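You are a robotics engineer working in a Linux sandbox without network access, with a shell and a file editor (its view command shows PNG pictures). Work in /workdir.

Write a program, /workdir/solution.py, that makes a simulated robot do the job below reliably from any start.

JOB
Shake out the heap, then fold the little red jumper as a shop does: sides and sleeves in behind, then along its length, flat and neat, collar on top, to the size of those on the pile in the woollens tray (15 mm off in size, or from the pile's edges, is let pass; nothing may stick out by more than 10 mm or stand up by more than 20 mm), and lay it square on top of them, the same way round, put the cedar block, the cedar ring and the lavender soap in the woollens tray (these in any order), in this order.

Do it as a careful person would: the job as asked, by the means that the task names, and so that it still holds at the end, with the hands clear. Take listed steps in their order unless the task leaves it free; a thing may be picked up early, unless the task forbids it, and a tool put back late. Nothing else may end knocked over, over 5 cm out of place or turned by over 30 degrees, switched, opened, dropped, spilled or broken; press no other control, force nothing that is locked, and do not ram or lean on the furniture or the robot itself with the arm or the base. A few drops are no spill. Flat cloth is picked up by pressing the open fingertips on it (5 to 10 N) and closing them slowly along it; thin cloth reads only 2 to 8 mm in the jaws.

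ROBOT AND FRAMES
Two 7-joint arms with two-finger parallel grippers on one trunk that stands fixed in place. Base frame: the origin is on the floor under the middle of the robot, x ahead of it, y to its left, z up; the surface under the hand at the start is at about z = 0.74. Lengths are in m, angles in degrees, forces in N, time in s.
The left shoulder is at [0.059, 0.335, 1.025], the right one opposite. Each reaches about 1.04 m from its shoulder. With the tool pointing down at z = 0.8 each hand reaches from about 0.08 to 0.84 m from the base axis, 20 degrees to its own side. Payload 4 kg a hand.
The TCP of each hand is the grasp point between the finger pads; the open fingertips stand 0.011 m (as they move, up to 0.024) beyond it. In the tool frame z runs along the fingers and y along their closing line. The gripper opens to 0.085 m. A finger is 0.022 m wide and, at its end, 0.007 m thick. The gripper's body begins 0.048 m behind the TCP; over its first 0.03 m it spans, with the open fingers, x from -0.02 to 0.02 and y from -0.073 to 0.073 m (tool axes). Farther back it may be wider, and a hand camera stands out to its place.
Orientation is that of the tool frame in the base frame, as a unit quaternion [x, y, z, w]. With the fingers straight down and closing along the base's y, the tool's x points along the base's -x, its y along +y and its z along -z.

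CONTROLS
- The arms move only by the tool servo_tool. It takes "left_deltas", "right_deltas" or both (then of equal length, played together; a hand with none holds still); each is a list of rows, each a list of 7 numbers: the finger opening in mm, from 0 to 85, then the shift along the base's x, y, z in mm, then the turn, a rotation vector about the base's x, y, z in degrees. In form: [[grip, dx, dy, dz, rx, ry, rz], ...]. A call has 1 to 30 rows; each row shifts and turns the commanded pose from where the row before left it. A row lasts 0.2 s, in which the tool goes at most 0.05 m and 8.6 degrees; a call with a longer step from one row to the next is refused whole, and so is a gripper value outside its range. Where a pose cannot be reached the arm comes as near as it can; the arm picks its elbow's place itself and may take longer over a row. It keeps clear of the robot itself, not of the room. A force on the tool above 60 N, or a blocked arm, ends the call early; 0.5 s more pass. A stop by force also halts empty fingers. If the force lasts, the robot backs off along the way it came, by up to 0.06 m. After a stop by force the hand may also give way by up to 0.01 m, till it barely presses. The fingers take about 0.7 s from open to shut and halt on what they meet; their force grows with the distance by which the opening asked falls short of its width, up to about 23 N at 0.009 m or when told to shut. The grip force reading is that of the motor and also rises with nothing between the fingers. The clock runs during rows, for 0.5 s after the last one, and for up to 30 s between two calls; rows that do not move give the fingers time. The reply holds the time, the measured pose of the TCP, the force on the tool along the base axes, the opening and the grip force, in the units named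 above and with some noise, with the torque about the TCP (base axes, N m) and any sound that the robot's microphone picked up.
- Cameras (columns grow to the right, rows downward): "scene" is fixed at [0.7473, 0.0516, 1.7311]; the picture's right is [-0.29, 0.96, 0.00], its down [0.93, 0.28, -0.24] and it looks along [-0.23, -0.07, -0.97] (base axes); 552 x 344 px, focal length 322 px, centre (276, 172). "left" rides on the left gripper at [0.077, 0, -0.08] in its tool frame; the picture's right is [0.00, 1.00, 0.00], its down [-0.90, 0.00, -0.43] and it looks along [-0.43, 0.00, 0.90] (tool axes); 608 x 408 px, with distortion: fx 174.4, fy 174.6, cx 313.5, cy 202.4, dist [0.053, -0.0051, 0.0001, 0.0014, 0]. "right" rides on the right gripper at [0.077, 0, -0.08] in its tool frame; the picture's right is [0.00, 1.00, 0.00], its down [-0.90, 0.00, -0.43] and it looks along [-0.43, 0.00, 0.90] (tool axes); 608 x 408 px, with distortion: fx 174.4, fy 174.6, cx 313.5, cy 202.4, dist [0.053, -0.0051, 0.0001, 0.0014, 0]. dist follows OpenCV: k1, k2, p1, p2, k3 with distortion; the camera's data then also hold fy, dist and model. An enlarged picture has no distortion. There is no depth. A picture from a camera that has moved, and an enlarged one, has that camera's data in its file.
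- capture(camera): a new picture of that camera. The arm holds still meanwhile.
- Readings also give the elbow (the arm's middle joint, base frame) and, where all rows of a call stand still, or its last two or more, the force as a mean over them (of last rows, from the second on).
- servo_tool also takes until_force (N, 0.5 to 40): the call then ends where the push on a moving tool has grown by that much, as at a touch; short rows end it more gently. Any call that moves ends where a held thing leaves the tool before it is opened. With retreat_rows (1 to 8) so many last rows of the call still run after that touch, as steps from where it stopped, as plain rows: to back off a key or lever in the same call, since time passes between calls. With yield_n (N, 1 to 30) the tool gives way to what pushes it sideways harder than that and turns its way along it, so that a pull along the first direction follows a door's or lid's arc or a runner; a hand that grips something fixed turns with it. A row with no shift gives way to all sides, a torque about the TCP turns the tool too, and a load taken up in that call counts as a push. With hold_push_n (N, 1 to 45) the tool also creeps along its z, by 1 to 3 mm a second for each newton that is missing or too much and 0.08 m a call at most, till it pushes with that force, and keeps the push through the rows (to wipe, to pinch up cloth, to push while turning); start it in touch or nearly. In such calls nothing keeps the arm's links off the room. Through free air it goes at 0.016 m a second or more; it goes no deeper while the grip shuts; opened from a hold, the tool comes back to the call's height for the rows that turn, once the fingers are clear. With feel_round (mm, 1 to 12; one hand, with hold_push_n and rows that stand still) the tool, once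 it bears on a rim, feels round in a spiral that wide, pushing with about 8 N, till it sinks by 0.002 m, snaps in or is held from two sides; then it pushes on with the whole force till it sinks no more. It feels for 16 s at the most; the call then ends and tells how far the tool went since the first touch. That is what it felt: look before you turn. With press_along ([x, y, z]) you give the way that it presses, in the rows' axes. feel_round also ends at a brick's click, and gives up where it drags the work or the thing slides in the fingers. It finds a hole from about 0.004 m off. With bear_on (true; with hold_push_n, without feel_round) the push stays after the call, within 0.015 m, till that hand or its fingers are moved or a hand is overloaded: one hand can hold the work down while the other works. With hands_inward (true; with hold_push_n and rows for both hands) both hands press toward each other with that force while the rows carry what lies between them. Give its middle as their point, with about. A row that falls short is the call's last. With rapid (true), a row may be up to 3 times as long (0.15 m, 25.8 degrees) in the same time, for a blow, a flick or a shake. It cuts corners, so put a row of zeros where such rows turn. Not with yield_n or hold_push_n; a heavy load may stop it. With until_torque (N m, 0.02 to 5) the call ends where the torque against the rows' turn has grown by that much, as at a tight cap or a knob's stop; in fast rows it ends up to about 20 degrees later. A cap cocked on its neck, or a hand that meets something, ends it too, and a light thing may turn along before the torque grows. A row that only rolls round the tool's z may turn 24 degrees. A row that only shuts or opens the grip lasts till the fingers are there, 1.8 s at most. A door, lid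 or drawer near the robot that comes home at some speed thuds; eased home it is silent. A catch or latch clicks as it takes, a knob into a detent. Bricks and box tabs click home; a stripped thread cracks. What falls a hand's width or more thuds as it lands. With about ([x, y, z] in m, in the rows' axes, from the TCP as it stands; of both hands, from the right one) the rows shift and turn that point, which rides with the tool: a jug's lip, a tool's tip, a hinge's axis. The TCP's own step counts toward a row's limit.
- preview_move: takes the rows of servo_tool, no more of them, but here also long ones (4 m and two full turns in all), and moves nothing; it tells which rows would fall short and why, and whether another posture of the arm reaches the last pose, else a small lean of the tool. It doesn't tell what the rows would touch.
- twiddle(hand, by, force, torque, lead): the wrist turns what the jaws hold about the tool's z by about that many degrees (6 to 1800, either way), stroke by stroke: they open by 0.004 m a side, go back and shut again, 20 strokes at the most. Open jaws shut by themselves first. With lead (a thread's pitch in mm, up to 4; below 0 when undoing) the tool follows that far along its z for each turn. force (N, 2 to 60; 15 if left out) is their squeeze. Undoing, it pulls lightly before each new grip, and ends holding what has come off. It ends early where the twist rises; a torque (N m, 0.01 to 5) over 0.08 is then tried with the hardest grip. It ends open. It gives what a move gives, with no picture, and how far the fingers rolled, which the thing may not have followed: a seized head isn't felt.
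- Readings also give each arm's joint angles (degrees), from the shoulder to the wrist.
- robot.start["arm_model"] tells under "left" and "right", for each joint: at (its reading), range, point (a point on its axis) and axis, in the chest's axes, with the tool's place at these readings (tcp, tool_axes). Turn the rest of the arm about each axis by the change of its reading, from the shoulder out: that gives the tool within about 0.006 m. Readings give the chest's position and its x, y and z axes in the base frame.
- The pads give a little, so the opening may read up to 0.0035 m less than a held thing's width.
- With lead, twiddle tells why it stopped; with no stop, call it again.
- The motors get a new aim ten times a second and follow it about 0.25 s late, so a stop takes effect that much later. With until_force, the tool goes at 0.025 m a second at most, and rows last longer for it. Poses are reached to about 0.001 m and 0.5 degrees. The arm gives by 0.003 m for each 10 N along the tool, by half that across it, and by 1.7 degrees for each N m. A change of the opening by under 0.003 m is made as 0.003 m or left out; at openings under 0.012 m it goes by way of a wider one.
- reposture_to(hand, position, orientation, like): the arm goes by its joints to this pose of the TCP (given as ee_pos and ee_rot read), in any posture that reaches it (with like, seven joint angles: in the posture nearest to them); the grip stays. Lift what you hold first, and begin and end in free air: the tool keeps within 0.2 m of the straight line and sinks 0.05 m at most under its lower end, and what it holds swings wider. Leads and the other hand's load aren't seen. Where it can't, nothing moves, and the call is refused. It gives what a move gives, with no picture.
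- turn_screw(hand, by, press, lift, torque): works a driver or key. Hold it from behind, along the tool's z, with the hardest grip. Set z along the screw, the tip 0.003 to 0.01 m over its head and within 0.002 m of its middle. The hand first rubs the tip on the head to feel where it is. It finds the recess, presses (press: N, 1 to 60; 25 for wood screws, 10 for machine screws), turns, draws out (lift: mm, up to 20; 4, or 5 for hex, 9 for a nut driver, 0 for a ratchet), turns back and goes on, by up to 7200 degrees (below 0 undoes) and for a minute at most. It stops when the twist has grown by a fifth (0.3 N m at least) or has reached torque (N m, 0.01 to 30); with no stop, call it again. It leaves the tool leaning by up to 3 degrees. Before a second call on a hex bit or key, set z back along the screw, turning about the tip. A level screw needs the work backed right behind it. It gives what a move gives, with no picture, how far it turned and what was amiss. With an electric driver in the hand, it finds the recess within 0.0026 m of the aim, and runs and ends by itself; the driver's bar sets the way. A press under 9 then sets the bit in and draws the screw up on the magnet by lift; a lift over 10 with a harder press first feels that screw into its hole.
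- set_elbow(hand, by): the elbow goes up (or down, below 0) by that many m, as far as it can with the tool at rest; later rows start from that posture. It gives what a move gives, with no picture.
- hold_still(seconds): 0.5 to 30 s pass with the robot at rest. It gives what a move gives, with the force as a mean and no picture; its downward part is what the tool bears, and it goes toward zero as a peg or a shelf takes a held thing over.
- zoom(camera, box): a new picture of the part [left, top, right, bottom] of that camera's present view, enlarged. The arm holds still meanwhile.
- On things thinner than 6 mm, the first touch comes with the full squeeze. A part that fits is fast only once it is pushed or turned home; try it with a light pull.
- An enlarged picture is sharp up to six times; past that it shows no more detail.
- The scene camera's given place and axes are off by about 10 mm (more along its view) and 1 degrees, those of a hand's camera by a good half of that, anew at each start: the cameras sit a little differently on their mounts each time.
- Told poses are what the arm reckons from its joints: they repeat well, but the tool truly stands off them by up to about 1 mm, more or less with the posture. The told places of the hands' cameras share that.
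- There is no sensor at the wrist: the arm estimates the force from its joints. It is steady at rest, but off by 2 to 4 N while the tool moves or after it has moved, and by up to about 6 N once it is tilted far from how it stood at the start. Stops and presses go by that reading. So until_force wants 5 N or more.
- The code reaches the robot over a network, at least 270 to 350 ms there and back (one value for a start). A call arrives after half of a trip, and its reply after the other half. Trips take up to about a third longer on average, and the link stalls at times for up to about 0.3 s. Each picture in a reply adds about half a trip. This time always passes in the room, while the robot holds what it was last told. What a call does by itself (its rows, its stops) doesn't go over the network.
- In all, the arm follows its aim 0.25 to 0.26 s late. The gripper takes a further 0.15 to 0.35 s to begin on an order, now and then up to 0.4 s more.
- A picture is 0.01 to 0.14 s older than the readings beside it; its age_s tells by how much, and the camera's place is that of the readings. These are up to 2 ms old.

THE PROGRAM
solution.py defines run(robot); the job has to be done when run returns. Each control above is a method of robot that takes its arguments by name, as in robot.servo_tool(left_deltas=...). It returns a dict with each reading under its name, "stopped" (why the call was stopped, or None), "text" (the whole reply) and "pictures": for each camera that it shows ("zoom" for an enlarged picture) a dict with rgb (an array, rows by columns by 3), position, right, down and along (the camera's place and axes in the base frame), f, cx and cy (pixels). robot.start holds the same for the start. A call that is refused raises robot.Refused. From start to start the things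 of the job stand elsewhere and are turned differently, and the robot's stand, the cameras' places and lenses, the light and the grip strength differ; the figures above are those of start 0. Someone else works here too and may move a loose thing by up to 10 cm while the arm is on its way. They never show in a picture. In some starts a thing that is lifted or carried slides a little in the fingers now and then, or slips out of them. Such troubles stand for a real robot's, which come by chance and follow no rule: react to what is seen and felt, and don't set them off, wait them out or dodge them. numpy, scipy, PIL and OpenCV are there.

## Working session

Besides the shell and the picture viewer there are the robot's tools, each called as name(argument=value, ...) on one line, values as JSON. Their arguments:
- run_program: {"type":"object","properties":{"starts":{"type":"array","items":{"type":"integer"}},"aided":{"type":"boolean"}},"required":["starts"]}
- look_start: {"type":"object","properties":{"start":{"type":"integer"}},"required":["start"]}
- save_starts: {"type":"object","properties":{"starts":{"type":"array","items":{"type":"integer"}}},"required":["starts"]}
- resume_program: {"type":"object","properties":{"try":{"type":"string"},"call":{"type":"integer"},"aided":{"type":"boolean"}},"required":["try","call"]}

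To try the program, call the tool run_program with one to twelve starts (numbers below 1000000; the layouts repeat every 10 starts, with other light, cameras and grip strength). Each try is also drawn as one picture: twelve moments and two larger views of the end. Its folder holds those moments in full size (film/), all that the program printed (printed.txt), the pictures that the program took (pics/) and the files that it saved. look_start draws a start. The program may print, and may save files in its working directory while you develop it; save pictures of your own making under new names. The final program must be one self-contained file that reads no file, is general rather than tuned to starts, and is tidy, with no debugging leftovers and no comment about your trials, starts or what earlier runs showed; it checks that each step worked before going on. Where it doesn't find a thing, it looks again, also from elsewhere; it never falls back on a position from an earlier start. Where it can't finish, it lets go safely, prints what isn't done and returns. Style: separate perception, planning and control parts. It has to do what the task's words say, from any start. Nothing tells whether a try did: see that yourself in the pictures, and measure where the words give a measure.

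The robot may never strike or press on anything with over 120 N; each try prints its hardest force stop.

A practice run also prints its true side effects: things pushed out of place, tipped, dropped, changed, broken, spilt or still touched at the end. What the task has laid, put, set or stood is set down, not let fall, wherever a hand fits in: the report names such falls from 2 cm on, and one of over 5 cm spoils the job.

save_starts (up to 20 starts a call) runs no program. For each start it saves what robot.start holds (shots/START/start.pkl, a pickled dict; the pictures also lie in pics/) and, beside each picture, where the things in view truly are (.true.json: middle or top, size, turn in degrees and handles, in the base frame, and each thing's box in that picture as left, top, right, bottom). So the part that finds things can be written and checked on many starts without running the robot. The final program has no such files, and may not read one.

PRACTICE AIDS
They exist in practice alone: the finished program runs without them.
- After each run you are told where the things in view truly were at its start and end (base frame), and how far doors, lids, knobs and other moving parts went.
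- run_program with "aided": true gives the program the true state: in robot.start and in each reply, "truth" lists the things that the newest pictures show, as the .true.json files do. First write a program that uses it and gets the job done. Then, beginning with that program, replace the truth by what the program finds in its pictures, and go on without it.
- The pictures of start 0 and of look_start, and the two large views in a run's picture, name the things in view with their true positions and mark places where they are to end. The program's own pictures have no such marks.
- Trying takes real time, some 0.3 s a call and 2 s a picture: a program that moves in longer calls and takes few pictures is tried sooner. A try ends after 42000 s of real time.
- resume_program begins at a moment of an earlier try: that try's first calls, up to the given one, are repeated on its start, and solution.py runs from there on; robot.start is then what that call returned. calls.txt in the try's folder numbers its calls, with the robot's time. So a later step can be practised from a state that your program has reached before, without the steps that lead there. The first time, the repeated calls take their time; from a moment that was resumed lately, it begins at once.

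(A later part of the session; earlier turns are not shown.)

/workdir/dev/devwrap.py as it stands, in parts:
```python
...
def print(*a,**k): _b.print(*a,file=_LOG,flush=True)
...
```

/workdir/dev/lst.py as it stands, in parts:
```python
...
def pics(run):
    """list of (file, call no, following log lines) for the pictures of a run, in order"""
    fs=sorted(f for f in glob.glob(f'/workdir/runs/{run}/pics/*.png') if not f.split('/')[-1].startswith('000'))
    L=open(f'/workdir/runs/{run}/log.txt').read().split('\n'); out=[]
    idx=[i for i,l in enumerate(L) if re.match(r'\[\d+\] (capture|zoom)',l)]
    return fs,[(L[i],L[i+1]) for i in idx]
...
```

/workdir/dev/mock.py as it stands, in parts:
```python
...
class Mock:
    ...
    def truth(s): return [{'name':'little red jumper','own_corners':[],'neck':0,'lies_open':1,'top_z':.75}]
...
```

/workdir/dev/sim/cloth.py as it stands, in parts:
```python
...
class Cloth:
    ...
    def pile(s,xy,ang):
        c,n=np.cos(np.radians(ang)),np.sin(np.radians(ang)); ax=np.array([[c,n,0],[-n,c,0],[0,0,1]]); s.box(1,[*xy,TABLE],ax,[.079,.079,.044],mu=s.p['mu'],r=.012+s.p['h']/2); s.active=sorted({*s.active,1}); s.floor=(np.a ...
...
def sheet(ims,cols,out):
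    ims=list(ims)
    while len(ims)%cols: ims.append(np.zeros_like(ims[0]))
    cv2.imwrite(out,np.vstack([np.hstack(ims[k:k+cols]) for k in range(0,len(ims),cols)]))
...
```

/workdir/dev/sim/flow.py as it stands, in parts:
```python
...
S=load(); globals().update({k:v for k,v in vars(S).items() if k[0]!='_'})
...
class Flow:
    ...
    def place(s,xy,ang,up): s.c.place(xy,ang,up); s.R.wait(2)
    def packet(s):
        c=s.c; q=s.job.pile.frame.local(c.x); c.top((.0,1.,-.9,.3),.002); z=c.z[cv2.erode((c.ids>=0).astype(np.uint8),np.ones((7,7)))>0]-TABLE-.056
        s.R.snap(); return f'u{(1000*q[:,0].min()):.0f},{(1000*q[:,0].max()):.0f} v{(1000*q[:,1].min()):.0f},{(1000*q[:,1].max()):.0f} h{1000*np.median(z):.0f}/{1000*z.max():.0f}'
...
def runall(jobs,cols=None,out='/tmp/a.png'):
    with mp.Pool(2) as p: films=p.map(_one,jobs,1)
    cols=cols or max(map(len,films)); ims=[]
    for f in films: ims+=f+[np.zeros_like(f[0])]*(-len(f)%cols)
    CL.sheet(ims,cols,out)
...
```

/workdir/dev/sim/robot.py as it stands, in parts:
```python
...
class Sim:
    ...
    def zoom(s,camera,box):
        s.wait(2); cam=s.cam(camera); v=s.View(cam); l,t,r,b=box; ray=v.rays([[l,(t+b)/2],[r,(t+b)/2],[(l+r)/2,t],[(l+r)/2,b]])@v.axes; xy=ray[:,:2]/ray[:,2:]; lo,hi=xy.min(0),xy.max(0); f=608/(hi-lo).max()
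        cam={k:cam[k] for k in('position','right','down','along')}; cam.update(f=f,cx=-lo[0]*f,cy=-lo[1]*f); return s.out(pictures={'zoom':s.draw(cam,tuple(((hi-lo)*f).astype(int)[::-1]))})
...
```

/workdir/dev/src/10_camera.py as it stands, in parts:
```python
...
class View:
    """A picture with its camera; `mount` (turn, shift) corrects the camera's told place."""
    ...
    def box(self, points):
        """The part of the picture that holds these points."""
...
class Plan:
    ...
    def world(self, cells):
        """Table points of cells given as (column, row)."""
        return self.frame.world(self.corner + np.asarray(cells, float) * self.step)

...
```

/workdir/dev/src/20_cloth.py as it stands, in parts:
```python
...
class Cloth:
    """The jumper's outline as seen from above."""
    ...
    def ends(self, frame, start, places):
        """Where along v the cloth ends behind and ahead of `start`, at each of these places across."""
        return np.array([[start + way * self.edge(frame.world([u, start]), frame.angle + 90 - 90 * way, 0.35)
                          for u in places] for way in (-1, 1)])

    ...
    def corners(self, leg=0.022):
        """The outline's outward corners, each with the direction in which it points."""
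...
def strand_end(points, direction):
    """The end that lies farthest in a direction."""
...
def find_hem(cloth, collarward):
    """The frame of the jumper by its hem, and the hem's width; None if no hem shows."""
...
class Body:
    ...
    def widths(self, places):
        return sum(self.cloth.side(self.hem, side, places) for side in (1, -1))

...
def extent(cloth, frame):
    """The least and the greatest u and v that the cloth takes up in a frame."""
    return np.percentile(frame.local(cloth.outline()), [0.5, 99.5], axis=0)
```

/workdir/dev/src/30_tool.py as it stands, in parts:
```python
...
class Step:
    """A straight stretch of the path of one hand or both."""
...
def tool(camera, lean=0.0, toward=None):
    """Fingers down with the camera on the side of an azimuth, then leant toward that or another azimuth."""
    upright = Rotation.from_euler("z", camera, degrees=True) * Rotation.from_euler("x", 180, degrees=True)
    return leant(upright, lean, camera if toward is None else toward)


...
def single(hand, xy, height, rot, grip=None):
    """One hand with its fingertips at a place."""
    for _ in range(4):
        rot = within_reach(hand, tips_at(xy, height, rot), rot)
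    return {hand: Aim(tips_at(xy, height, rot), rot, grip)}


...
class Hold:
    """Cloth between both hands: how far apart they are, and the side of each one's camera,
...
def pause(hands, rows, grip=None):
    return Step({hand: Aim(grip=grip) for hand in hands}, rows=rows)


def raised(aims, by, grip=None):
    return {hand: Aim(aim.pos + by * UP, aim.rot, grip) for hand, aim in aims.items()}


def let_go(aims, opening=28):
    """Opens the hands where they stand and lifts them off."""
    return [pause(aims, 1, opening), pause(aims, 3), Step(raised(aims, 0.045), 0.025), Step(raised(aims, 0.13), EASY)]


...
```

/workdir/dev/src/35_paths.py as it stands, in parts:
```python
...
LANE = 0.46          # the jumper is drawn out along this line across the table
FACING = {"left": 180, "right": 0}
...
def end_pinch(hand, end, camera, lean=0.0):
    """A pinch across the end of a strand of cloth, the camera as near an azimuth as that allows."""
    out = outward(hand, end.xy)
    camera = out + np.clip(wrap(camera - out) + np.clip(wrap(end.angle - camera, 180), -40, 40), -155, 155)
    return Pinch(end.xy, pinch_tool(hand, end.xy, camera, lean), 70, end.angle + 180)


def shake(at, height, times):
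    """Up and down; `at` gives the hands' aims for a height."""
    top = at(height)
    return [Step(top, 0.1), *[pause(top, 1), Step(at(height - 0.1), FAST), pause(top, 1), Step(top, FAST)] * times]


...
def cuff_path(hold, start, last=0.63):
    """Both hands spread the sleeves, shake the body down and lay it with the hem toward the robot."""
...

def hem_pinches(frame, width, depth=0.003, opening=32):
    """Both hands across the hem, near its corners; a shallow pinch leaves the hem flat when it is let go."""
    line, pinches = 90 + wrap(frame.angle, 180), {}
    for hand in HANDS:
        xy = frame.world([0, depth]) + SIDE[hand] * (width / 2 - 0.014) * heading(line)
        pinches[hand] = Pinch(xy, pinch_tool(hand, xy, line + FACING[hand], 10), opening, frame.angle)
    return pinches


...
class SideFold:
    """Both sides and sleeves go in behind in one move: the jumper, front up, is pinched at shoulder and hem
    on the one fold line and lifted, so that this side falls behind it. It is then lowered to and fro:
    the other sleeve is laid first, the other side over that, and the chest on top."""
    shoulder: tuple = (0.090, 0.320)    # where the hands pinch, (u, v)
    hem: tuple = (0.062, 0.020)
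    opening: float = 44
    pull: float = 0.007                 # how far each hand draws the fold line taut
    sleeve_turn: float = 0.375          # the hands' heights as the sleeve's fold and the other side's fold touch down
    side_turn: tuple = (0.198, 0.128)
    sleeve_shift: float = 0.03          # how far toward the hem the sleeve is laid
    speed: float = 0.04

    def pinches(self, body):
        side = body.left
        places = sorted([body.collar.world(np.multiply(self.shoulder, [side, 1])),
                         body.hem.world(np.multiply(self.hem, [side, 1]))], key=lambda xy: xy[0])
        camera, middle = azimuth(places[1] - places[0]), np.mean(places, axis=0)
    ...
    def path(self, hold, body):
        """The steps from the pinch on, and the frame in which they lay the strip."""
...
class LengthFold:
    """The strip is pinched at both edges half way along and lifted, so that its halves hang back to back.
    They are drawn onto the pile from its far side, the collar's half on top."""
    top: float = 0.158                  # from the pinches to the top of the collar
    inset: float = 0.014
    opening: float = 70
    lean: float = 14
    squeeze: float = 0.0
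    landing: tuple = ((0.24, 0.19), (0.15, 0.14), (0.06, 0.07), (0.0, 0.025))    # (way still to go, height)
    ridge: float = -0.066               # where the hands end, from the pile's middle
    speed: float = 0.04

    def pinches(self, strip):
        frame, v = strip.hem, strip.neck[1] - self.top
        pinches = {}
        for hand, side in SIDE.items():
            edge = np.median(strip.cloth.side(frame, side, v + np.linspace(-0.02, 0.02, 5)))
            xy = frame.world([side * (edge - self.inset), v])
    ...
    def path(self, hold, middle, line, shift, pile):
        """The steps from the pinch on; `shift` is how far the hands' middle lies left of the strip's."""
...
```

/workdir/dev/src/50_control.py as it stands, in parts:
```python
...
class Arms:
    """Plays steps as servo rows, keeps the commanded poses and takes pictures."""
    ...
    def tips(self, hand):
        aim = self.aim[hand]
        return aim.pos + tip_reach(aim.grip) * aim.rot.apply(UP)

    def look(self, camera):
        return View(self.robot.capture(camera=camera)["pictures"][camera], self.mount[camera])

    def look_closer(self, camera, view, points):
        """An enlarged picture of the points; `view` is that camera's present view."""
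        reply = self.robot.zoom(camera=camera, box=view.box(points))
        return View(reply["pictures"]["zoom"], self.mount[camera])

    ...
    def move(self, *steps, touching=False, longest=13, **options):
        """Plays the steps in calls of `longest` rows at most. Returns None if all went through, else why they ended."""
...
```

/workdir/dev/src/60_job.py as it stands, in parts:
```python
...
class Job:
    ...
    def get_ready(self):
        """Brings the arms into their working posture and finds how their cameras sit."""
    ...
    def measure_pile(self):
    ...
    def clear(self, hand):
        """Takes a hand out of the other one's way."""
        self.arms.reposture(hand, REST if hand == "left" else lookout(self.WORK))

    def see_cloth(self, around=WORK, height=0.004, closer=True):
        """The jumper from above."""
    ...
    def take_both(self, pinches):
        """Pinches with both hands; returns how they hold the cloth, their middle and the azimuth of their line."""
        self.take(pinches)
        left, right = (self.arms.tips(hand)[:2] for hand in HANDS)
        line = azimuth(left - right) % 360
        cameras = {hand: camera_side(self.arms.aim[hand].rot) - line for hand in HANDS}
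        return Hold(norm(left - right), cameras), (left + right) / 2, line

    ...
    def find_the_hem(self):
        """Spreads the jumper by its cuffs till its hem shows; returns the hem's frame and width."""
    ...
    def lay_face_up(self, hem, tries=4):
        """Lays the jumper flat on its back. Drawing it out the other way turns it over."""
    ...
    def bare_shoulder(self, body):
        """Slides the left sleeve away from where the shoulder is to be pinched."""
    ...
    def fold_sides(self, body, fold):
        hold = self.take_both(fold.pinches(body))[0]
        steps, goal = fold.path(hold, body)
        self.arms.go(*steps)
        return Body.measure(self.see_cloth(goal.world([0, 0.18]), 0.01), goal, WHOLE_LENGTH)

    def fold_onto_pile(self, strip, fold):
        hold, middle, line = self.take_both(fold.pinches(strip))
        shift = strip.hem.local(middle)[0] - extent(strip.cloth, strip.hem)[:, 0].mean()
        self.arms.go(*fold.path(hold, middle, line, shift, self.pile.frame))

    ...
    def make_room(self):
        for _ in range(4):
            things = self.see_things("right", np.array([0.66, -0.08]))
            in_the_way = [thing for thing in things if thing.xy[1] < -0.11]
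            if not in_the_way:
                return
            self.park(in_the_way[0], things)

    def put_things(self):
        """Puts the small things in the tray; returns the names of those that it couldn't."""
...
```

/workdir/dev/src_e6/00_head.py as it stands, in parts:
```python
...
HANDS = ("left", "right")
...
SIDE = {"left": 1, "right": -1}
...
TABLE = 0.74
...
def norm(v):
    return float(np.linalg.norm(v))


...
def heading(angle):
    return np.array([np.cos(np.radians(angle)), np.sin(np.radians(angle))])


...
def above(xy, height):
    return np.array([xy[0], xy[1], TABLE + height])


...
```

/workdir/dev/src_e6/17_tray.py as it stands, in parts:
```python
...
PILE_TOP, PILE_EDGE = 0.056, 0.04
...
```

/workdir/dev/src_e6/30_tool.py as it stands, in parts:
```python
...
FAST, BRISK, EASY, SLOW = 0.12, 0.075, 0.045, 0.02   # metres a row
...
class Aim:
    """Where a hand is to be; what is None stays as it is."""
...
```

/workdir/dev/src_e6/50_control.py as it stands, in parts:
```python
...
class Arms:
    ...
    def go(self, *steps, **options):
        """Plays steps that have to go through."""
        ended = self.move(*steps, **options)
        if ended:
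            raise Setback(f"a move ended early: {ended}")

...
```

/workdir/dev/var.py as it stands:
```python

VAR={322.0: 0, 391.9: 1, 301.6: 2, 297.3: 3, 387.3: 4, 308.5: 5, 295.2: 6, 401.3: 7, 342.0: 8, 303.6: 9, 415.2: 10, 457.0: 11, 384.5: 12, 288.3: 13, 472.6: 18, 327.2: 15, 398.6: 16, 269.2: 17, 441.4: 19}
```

```bash
cd /workdir/dev
python - <<'E'
import re
p='src/35_paths.py'; s=open(p).read()
s=s.replace("shoulder: tuple = (0.090, 0.320)","shoulder: tuple = (0.085, 0.322)").replace("hem: tuple = (0.062, 0.020)","hem: tuple = (0.058, 0.020)")
s=s.replace("sleeve_turn: float = 0.375","sleeve_turn: float = 0.358").replace("side_turn: tuple = (0.198, 0.128)","side_turn: tuple = (0.183, 0.118)")
s=s.replace("inset: float = 0.014","inset: float = 0.02").replace("lean: float = 14\n","lean: float = 22\n").replace("ridge: float = -0.066 ","ridge: float = -0.05  ")
open(p,'w').write(s)
E
cat > e7.py <<'E'
def variant(robot):
    return VAR.get(round(robot.start['pictures']['scene']['f'],1),0)%12
def strip_info(b): return np.round(1000*b.widths([.02,.06,.12,.18,.24,.3])).astype(int).tolist(),b.neck,round(b.collar_misfit,2),extent(b.cloth,b.hem).T.ravel()
_p0=Arms._play
def _pf(s,poses,touching,options):
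    e=_p0(s,poses,touching,options)
    if getattr(s,'film',None) and any(s.aim[h].grip==0 for h in HANDS):
        t=[s.tips(h) for h in HANDS]; m=np.mean(t,0)[:2]
        s.robot.zoom(camera='scene',box=s.film.box([above(m+d,z) for d in((.22,.22),(-.22,-.22),(.22,-.22),(-.22,.22)) for z in (0,max(p[2] for p in t)-TABLE)]))
    return e
Arms._play=_pf
class Exp(Job):
    def inspect(s,side=True):
        a=s.arms; G=s.pile.frame; s.clear('right')
        a.go(Step({'left':Aim(np.r_[G.world([0.0,-0.07]),1.1],tool(G.angle),85)},BRISK))
        v=a.look('left'); v=a.look_closer('left',v,[above(p,0.04) for p in s.tray.corners(0.02)])
        print('final',s.robot.truth['little red jumper'],s.robot.truth['folded jumper'])
        if side:
            a.go(Step({'left':Aim(np.r_[G.world([0.15,0.0]),0.90],tool(-90,55),85)},BRISK)); w=a.look('left'); a.look_closer('left',w,[above(p,z) for p in s.pile.corners(0.015) for z in (0.02,0.12)])
            a.go(Step({'left':Aim(np.r_[G.world([0.15,0.0]),1.0],tool(-90,20),85)},BRISK))
        return Cloth(v,PILE_TOP+0.008)
    def square(s,cloth):
        a=s.arms; G=s.pile.frame; e=extent(cloth,G); print('extent',e.T.ravel())
        for v in (0.05,):
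            def at(us,h): return {hand:single(hand,G.world([u,v]),PILE_TOP+h,tool(G.angle,16,G.angle-90*SIDE[hand]),20)[hand] for hand,u in zip(HANDS,us)}
            out=(max(e[1,0],.09)+.035,min(e[0,0],-.09)-.035)
            a.go(Step(at(out,0.1),BRISK),Step(at(out,0.002),0.035))
            a.move(Step(at((.10,-.10),0.002),0.012),Step(at((.12,-.12),0.004),SLOW),Step(at((.125,-.125),0.1),EASY))
    def pat(s):
        a=s.arms; G=s.pile.frame; s.clear('right')
        for uv in ((0.045,-0.05),(-0.045,-0.05),(0,0.05)):
            xy=G.world(uv); r=tool(G.angle)
            a.go(Step(single('left',xy,0.125,r,60),BRISK)); a.move(Step(single('left',xy,0.066,r),0.025),touching=True); a.go(Step(single('left',xy,0.13,r),EASY))
    def trial(s,k,hem):
        a=s.arms
        J=[dict(),dict(shoulder=(.089,.32),hem=(.064,.02),side_turn=(.192,.13),sleeve_turn=.37),dict(shoulder=(.082,.322),hem=(.07,.02),side_turn=(.176,.14),sleeve_turn=.35)][k%3]
        K=[dict(),dict(opening=58),dict(inset=.028),dict(opening=80,lean=16)][k%4]
        print('J',J,'K',K)
        body=s.bare_shoulder(s.lay_face_up(hem,3))
        a.film=s.scene
        st=s.fold_sides(body,SideFold(**J)); print('strip',st.hem,strip_info(st))
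        s.before_pile()
        s.fold_onto_pile(st,LengthFold(**K)); a.film=None
        cloth=s.inspect()
        if k%2: s.square(cloth)
        else: s.pat()
        s.inspect()
    def before_pile(s): pass
def run(robot):
    job=Exp(robot); job.robot=robot; a=job.arms; k=variant(robot); print('variant',k)
    job.scene=View(robot.start['pictures']['scene'])
    job.get_ready(); job.measure_pile(); print(job.pile,job.tray,a.mount)
    job.make_room()
    try: job.trial(k,job.find_the_hem())
    except Setback as e:
        print('SETBACK',_tb.format_exc()); a.film=None; a.move(*let_go(dict(a.aim),60))
    print('left over',job.put_things())
E
cat > sim/h1.py <<'E'
# e7 from the cuffs on
import flow
from flow import *
for e in('var.py','e7.py'): exec(compile(open('/workdir/dev/'+e).read(),e,'exec'),S.__dict__)
def full(L,up,k):
    j=L.job; j.__class__=S.Exp; j.robot=L.R; L.R.truth={'little red jumper':0,'folded jumper':0}; j.scene=None
    L.place([.30,-.52],0,up); cloth=j.see_cloth([LANE,-.5])
    near, far = (strand_end(cloth.points, heading(90 * side)) for side in (1, -1))
    hold = j.take_both({"left": end_pinch("left", near, -90, 15), "right": end_pinch("right", far, 90)})[0]
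    j.arms.go(*cuff_path(Hold(np.clip(hold.span + 0.02, 0.64, 0.73), FACING), dict(j.arms.aim)), longest=11)
    hem=find_hem(j.see_cloth([LANE,-.5]),0); L.log.append(str(hem))
    j.before_pile=lambda:L.c.pile(j.pile.frame.origin,j.pile.frame.angle)
    ins=j.inspect
    def inspect(): L.log.append(L.packet()); return ins()
    j.inspect=inspect
    j.trial(k,hem); return L.R.t
if __name__=='__main__': runall([(full,dict(up=True,k=0)),(full,dict(up=False,k=1))],5)
E
cd sim; time OMP_NUM_THREADS=1 python h1.py
```

```text
full {'up': False, 'k': 1} Traceback (most recent call last):
  File "/workdir/dev/sim/flow.py", line 22, in _one
    try: r=f(L,**kw)
           ~^^^^^^^^
  File "/workdir/dev/sim/h1.py", line 16, in full
    j.trial(k,hem); return L.R.t
    ~~~~~~~^^^^^^^
  File "e7.py", line 39, in trial
    body=s.bare_shoulder(s.lay_face_up(hem,3))
                         ~~~~~~~~~~~~~^^^^^^^
  File "/workdir/dev/src/60_job.py", line 151, in lay_face_up
    raise Setback("the jumper doesn't come to lie flat")
sol.Setback: the jumper doesn't come to lie flat
 (56s) 
    (Frame(origin=array([ 0.333, -0.515]), angle=-1.4210854715202004e-14), 0.267) 
    J {'shoulder': (0.089, 0.32), 'hem': (0.064, 0.02), 'side_turn': (0.192, 0.13), 'sleeve_turn': 0.37} K {'opening': 58} 
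    hem (Frame(origin=array([ 0.312, -0.323]), angle=-10.813877513624973), 0.271827150961783) 
    body Frame(origin=array([ 0.297, -0.325]), angle=np.float64(-6.415367829703211)) [-0.013  0.312] -10.445790687991945 0.2136785201728344 0.0 True 
    hem (Frame(origin=array([ 0.673, -0.387]), angle=-179.3806102967819), 0.27751621574243185) 
    body Frame(origin=array([ 0.682, -0.392]), angle=np.float64(-186.33915248713544)) [0.016 0.282] -182.58648436545326 0.13245854154229164 0.03 False 
    hem (Frame(origin=array([ 0.679, -0.384]), angle=-178.14240962967975), 0.27764590758734403) 
    body Frame(origin=array([ 0.691, -0.388]), angle=np.float64(-182.06788724549233)) [-0.013  0.281] -184.8303909281337 0.13986961171030998 0.03 False
full {'up': True, 'k': 0} 110.27200000000101 (75s) 
    (Frame(origin=array([ 0.331, -0.511]), angle=-6.804259562608436), 0.26587261987651156) 
    J {} K {} 
    hem (Frame(origin=array([ 0.306, -0.324]), angle=-9.619727799698879), 0.26928655740678925) 
    body Frame(origin=array([ 0.299, -0.326]), angle=np.float64(-4.113230308910478)) [0.013 0.311] -0.9556016428979075 0.9780665822327137 0.03 True 
    sleeve Frame(origin=array([ 0.299, -0.329]), angle=np.float64(-1.0442405451186674)) [0.003 0.311] 0.10870777020225897 0.1545310690999031 0.03 True 
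    strip Frame(origin=array([ 0.297, -0.267]), angle=np.float64(-16.631220089486337)) ([150, 152, 162, 163, 158, 151], array([0.002, 0.31 ]), np.float64(0.19), array([-0.083,  0.088, -0.017,  0.325])) 
    u-94,88 v-101,86 h30/60 
    final 0 0 
    u-94,88 v-102,86 h29/60 
    final 0 0
real	1m16.608s
user	2m12.016s
sys	0m0.864s
```

View /tmp/a.png

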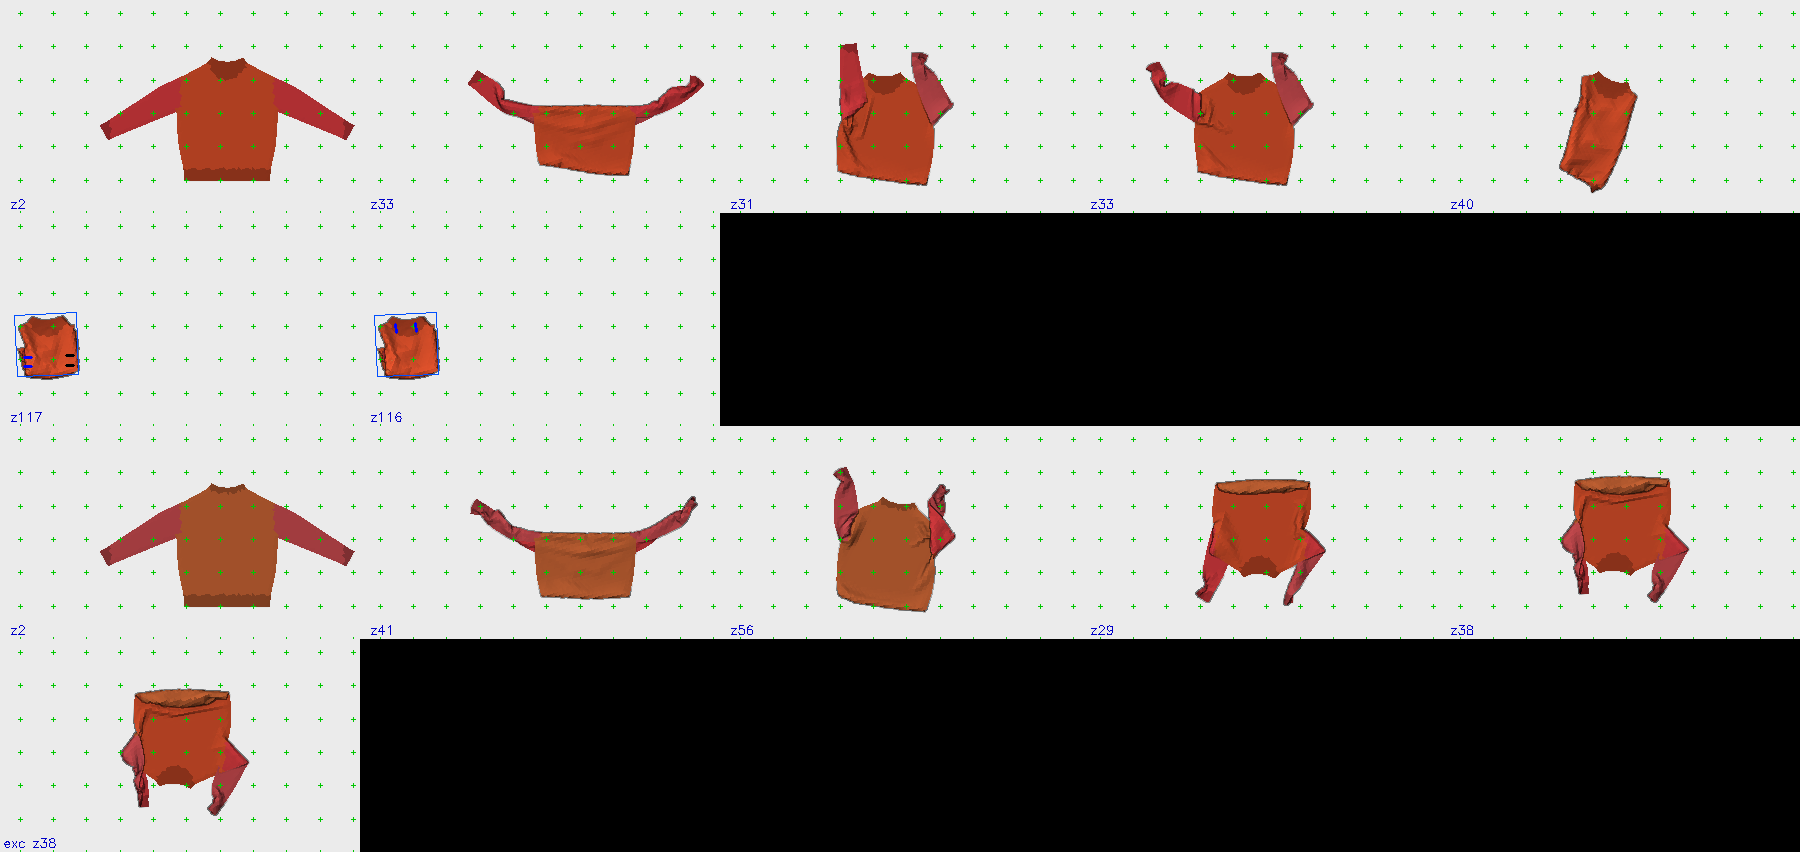

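```bash
cd /workdir/dev; cat lst.py tops.py t9.py seq.py; sed -n 1,200p src_e6/35_paths.py | grep -n -A12 "def cuff_path"; grep -v "^\[" ../runs/011_start0/log.txt | cut -c1-200 | head -50
```

```text
import sys,re,glob
def pics(run):
    """list of (file, call no, following log lines) for the pictures of a run, in order"""
    fs=sorted(f for f in glob.glob(f'/workdir/runs/{run}/pics/*.png') if not f.split('/')[-1].startswith('000'))
    L=open(f'/workdir/runs/{run}/log.txt').read().split('\n'); out=[]
    idx=[i for i,l in enumerate(L) if re.match(r'\[\d+\] (capture|zoom)',l)]
    return fs,[(L[i],L[i+1]) for i in idx]
if __name__=='__main__':
    fs,ls=pics(sys.argv[1]); print(len(fs),len(ls))
    for f in fs: print(f.split('/')[-1],end=' ')
    print()
    for l in ls: print(l[0][:24],'|',l[1][:40])
def tagged(run,tag):
    fs,ls=pics(run); return [f for f,l in zip(fs,ls) if re.match(tag,l[1])]
import sys,glob,os
from util import *
# usage: tops.py OUT cols res  files...
def top(f,res,box=(0.2,0.78,-0.72,-0.1)):
    c=load(f); im=rect(c,*box,res,0.745,0.1,1.0)
    g=im[im[:,:,2]>im[:,:,1]*1.5]
    k=min(2.5,190/max(np.percentile(g[:,2],90),1)) if len(g) else 1
    im=np.clip(im*k,0,255).astype(np.uint8)
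    cv2.putText(im,f.split('/')[-3][2:]+' '+os.path.basename(f)[:3],(30,im.shape[0]-6),0,0.45,(255,0,0),1); return im
def sheet(ims,cols,out):
    while len(ims)%cols: ims.append(np.zeros_like(ims[0]))
    cv2.imwrite(out,np.vstack([np.hstack(ims[k:k+cols]) for k in range(0,len(ims),cols)]))
if __name__=='__main__':
    box=eval(os.environ.get('BOX','(0.2,0.78,-0.72,-0.1)'))
    sheet([top(f,float(sys.argv[3]),box) for f in sys.argv[4:]],int(sys.argv[2]),sys.argv[1])
exec(open('/workdir/dev/t1.py').read())
from lst import *
ims=[]
for k in range(12):
    for f in tagged(f'011_start{k}',r'hem \(Frame\(origin=array\(\[ 0\.[67]'):
        c=Cloth(View(load(f)),0.004); h=find_hem(c,180)
        if not h: print(k,'none'); continue
        b=Body.measure(c,h[0],np.linspace(.02,.13,12))
        us=np.arange(.07,.2,.001); gaps=[round(1000*us[np.argmax(c.covers(b.collar.world(np.c_[sd*us,np.interp(us,[.061,.128,.2],[.352,.316,.316])+.012])))]) for sd in(1,-1)]
        print(k,gaps)
        pl=Plan(c.view,b.collar,(-.21,.21),(.15,.49),.004,.0015); im=np.clip(pl.rgb[::-1,:,::-1]*170/np.percentile(pl.rgb[:80,100:180,0],70),0,255).astype(np.uint8).copy()
        for sd in(1,-1): cv2.rectangle(im,*[(int((sd*u+.21)/.0015),int((.49-v)/.0015)) for u,v in((.061,.309),(.119,.331))],(255,0,0))
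        cv2.putText(im,f'{k} {gaps[::-1]}',(3,14),0,.5,(255,0,0)); ims.append(im)
from tops import sheet; sheet(ims,7,'/tmp/b.png')
import sys; sys.path.insert(0,'/workdir/dev')
from lst import *; from tops import *
def seq(run,after=r'hem \(Frame\(origin=array\(\[ 0\.[67]',res=0.002,box=(0.24,0.76,-0.72,-0.1),scene=True):
    fs,ls=pics(run); i0=max(i for i,l in enumerate(ls) if re.match(after,l[1])); out=[]
    for f,l in list(zip(fs,ls))[i0:]:
        if 'zoom right' in l[0] or (scene and 'zoom scene' in l[0]):
            im=top(f,res,box); cv2.putText(im,l[1][:22],(150,im.shape[0]-6),0,0.4,(0,160,0),1); out.append(im)
    return out
if __name__=='__main__':
    ims=[]
    for r in sys.argv[3:]:
        ims+=seq(r)
        while len(ims)%int(sys.argv[2]): ims.append(np.zeros_like(ims[0]))
    sheet(ims,int(sys.argv[2]),sys.argv[1])
49:def cuff_path(hold, start):
50-    """Both hands spread the sleeves, shake the body down and lay it with the hem toward the robot."""
51-    def spread(x, height):
52-        return hold.at([x, -0.155 - hold.span / 2], height, lean=12 - 25 * height, pitch=50 * height)
53-
54-    laid = spread(0.55, 0.03)
55-    return [Step(raised(start, 0.08), 0.06), *shake(lambda h: spread(0.40, h), 0.41, 2), pause(HANDS, 1),
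56-            Step(spread(0.27, 0.28), 0.06), Step(laid, 0.05), *let_go(laid, 50)]
57-
58-
59-def swing(hold, start, end, lines, heights):
60-    """Both hands carry the hanging jumper, turning it as they go."""
61-    count = 1 + int(abs(lines[1] - lines[0]) / 30)
variant 0
low 0.4 lift 0
Box(frame=Frame(origin=array([0.434, 0.044]), angle=np.float64(0.9759669649296632)), size=array([0.17 , 0.177])) Box(frame=Frame(origin=array([0.417, 0.075]), angle=np.float64(1.655191261194124)), siz
     text: stopped in row 5 (right hand): the force on the tool changed by as much as was asked; the commanded pose now lies on the row's line, as far along as the tool got
strand End(xy=array([ 0.456, -0.132]), angle=84.48038185443052, width=np.float64(0.07224327863733213)) End(xy=array([ 0.489, -0.399]), angle=-74.73325856371811, width=np.float64(0.055117837974171205))
strand End(xy=array([ 0.468, -0.172]), angle=56.7581458384253, width=np.float64(0.04135771508660758)) End(xy=array([ 0.474, -0.848]), angle=-104.52142154300334, width=np.float64(0.049799235751706236))
hem (Frame(origin=array([ 0.297, -0.506]), angle=-8.310277167524205), 0.26983328186122635)
hem (Frame(origin=array([ 0.686, -0.398]), angle=-179.68169338854864), 0.270004166634517)
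body Frame(origin=array([ 0.697, -0.399]), angle=np.float64(-184.30525142663)) 0.043999999999999984 [np.float32(0.0008123791), np.float32(-0.0018733711)] [0.19108320009981308, 0.17041125850674368]
hem (Frame(origin=array([ 0.684, -0.401]), angle=-179.36340642403653), 0.27001666615229514)
body Frame(origin=array([ 0.689, -0.398]), angle=np.float64(-182.30963596339376)) 0.051999999999999935 [np.float32(0.0024138782), np.float32(-0.0006315981)] [0.1908075011577623, 0.16197894572001784]
fold variant False True 0.15 0.16 0.225
cuff 1 End(xy=array([ 0.668, -0.537]), angle=1.936847024228295, width=np.float64(0.003150376700486507)) 0.1908075011577623 False
cuff -1 None 0.0 False
Traceback (most recent call last):
  File "solution.py", line 1341, in run
    try: _run(p)
         ~~~~^^^
  File "solution.py", line 1299, in run
    cloth,F=job.fold(cloth,F,k)
            ~~~~~~~~^^^^^^^^^^^
  File "solution.py", line 1246, in fold
    st=s.spread(cloth,F,-1,hinge,0.085); s.arms.go(*st); s.robot.zoom(camera='scene',box=s.scene.box([above(F.world(p),0) for p in((.42,-.03),(-.42,-.03),(.42,.4),(-.42,.4))]))
  File "solution.py", line 1219, in spread
    p=end_pinch('right',end,0 if hinge or side>0 else 170)
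  File "solution.py", line 645, in end_pinch
    out = outward(hand, end.xy)
                        ^^^^^^
AttributeError: 'NoneType' object has no attribute 'xy'

real 4399
```

```bash
cd /workdir/dev; cat > /tmp/v1.py <<'E'
import sys; sys.path.insert(0,'/workdir/dev')
from lst import *; from tops import *
ims=[]
for k in range(12):
    fs,ls=pics(f'011_start{k}')
    sel=[(f,l) for f,l in zip(fs,ls) if l[1].startswith('hem')]
    i=[n for n,(f,l) in enumerate(sel) if not l[1].startswith('hem None')]
    if not i: continue
    for f,l in sel[i[0]:i[0]+2]: ims.append(top(f,0.002,(0.2,0.76,-0.78,-0.16)))
sheet(ims,6,'/tmp/b.png')
E
python /tmp/v1.py
```

```text
(no output)
```

View /tmp/b.png

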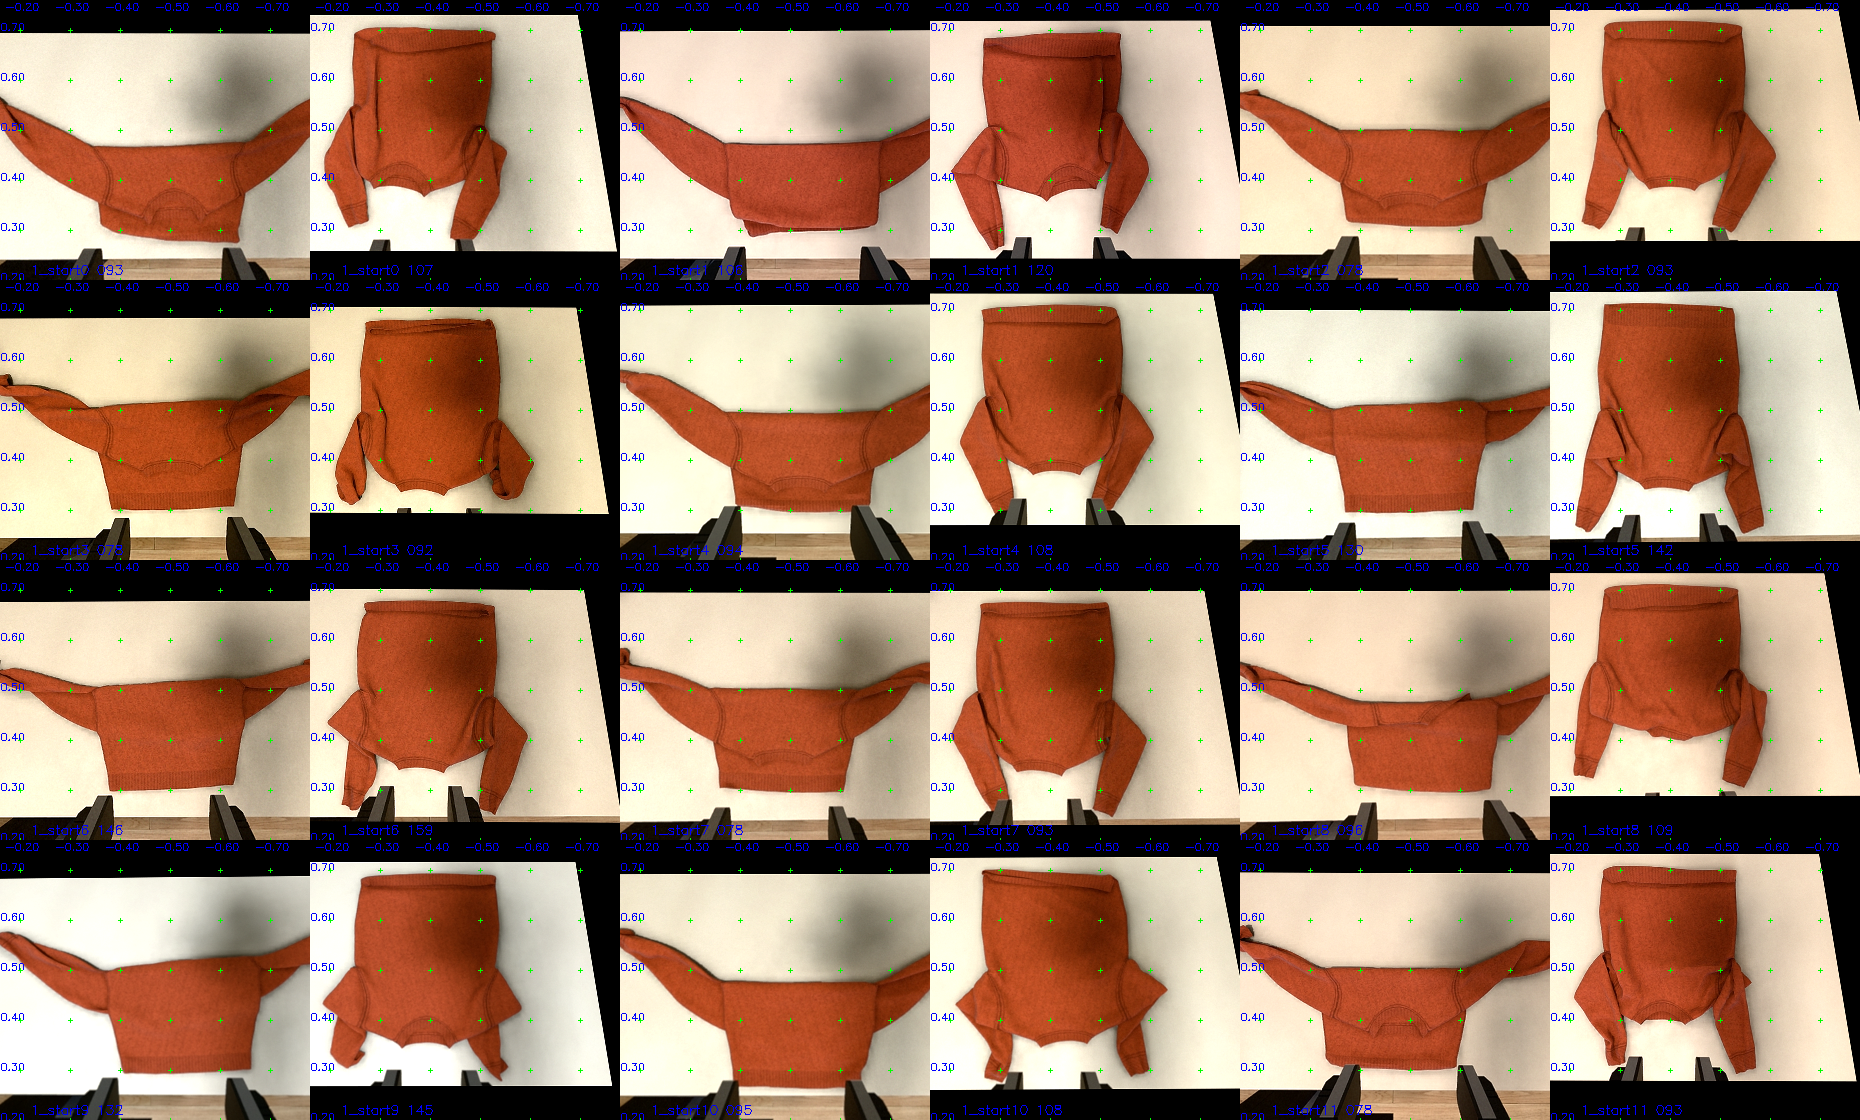

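```bash
cd /workdir/dev
python - <<'E'
p='src/35_paths.py'; s=open(p).read()
a=s.index('def cuff_path'); b=s.index('def hem_pinches')
s=s[:a]+'''def cuff_path(hold, start, way=((0.25, 0.41), (0.25, 0.37), (0.44, 0.22), (0.63, 0.03))):
    """Both hands spread the sleeves, shake the body down and lay it with the hem trailing toward the robot."""
    def spread(x, height):
        return hold.at([x, -0.155 - hold.span / 2], height, lean=12 - 25 * height, pitch=20)

    laid = spread(*way[-1])
    return [Step(raised(start, 0.08), 0.06), *shake(lambda h: spread(0.40, h), 0.41, 2),
            Step(spread(*way[0]), 0.05), pause(HANDS, 2), *[Step(spread(*place), 0.05) for place in way[1:]],
            *let_go(laid, 50)]


'''+s[b:]
open(p,'w').write(s)
E
cat > sim/h2.py <<'E'
from flow import *
def full(L,up,span,way):
    j=L.job
    L.place([.30,-.52],0,up); cloth=j.see_cloth([LANE,-.5]); L.R.film=[]
    near, far = (strand_end(cloth.points, heading(90 * side)) for side in (1, -1))
    hold = j.take_both({"left": end_pinch("left", near, -90, 15), "right": end_pinch("right", far, 90)})[0]
    j.arms.go(*cuff_path(Hold(span, FACING), dict(j.arms.aim),way), longest=11)
    c=j.see_cloth([LANE,-.5]); hem=find_hem(c,0)
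    return hold.span,hem,hem and np.median(c.ends(hem[0],.1,np.linspace(-.08,.08,7)),axis=1)
if __name__=='__main__': runall([(full,dict(up=up,span=sp,way=w)) for w in(((0.25, 0.41), (0.25, 0.37), (0.44, 0.22), (0.63, 0.03)),((0.25, 0.41), (0.25, 0.35), (0.46, 0.22), (0.63, 0.03))) for up,sp in((1,.65),(0,.69),(1,.71),(0,.73))],4)
E
cd sim; time OMP_NUM_THREADS=1 python h2.py; grep -h "^strand" /workdir/runs/011_start*/log.txt | python -c "
import sys,re,numpy as np
for l in sys.stdin:
    p=[np.array(eval(x)) for x in re.findall(r'array\((\[.*?\])\)',l)]; print(round(np.linalg.norm(p[0]-p[1]),3),end=' ')"
```

```text
full {'up': 1, 'span': 0.65, 'way': ((0.25, 0.41), (0.25, 0.37), (0.44, 0.22), (0.63, 0.03))} (0.6991305477698084, (Frame(origin=array([ 0.264, -0.48 ]), angle=0.686144197835219), 0.25051796342777505), array([-0.002,  0.229])) (11s)
full {'up': 0, 'span': 0.69, 'way': ((0.25, 0.41), (0.25, 0.37), (0.44, 0.22), (0.63, 0.03))} (0.6981316941454333, (Frame(origin=array([ 0.277, -0.498]), angle=-0.6944602875497878), 0.24751818115039545), array([-0.001,  0.225])) (14s)
full {'up': 1, 'span': 0.71, 'way': ((0.25, 0.41), (0.25, 0.37), (0.44, 0.22), (0.63, 0.03))} (0.6991305477698084, (Frame(origin=array([ 0.285, -0.508]), angle=-0.69869438298349), 0.24601829200285086), array([0.001, 0.231])) (14s)
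full {'up': 0, 'span': 0.73, 'way': ((0.25, 0.41), (0.25, 0.37), (0.44, 0.22), (0.63, 0.03))} (0.6981316941454333, (Frame(origin=array([ 0.298, -0.518]), angle=-0.6861441978352474), 0.25051796342777505), array([-0.003,  0.23 ])) (14s)
full {'up': 1, 'span': 0.65, 'way': ((0.25, 0.41), (0.25, 0.35), (0.46, 0.22), (0.63, 0.03))} (0.6991305477698084, (Frame(origin=array([ 0.266, -0.481]), angle=0.3410422788588505), 0.2520044642461716), array([-0.002,  0.245])) (11s)
full {'up': 0, 'span': 0.69, 'way': ((0.25, 0.41), (0.25, 0.35), (0.46, 0.22), (0.63, 0.03))} (0.6981316941454333, (Frame(origin=array([ 0.274, -0.499]), angle=-0.6902771978650861), 0.2490180716333656), array([-0.002,  0.247])) (14s)
full {'up': 1, 'span': 0.71, 'way': ((0.25, 0.41), (0.25, 0.35), (0.46, 0.22), (0.63, 0.03))} (0.6991305477698084, (Frame(origin=array([ 0.292, -0.51 ]), angle=3.122130462115692), 0.24786790837056744), array([-0.004,  0.227])) (10s)
full {'up': 0, 'span': 0.73, 'way': ((0.25, 0.41), (0.25, 0.35), (0.46, 0.22), (0.63, 0.03))} (0.6981316941454333, (Frame(origin=array([ 0.295, -0.518]), angle=-1.0291548043060033), 0.2505404159013073), array([-0.003,  0.232])) (14s)
0.269 0.676 0.296 0.686 0.723 0.31 0.73 0.263 0.663 0.328 0.687 0.323 0.636 0.326 0.719 0.378 0.717 0.704 0.698 0.37 0.685 0.733 0.644 0.333 0.684 0.374 0.704 0.278 0.706 0.694 0.65 
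real	1m1.203s
user	1m47.731s
sys	0m0.880s
```

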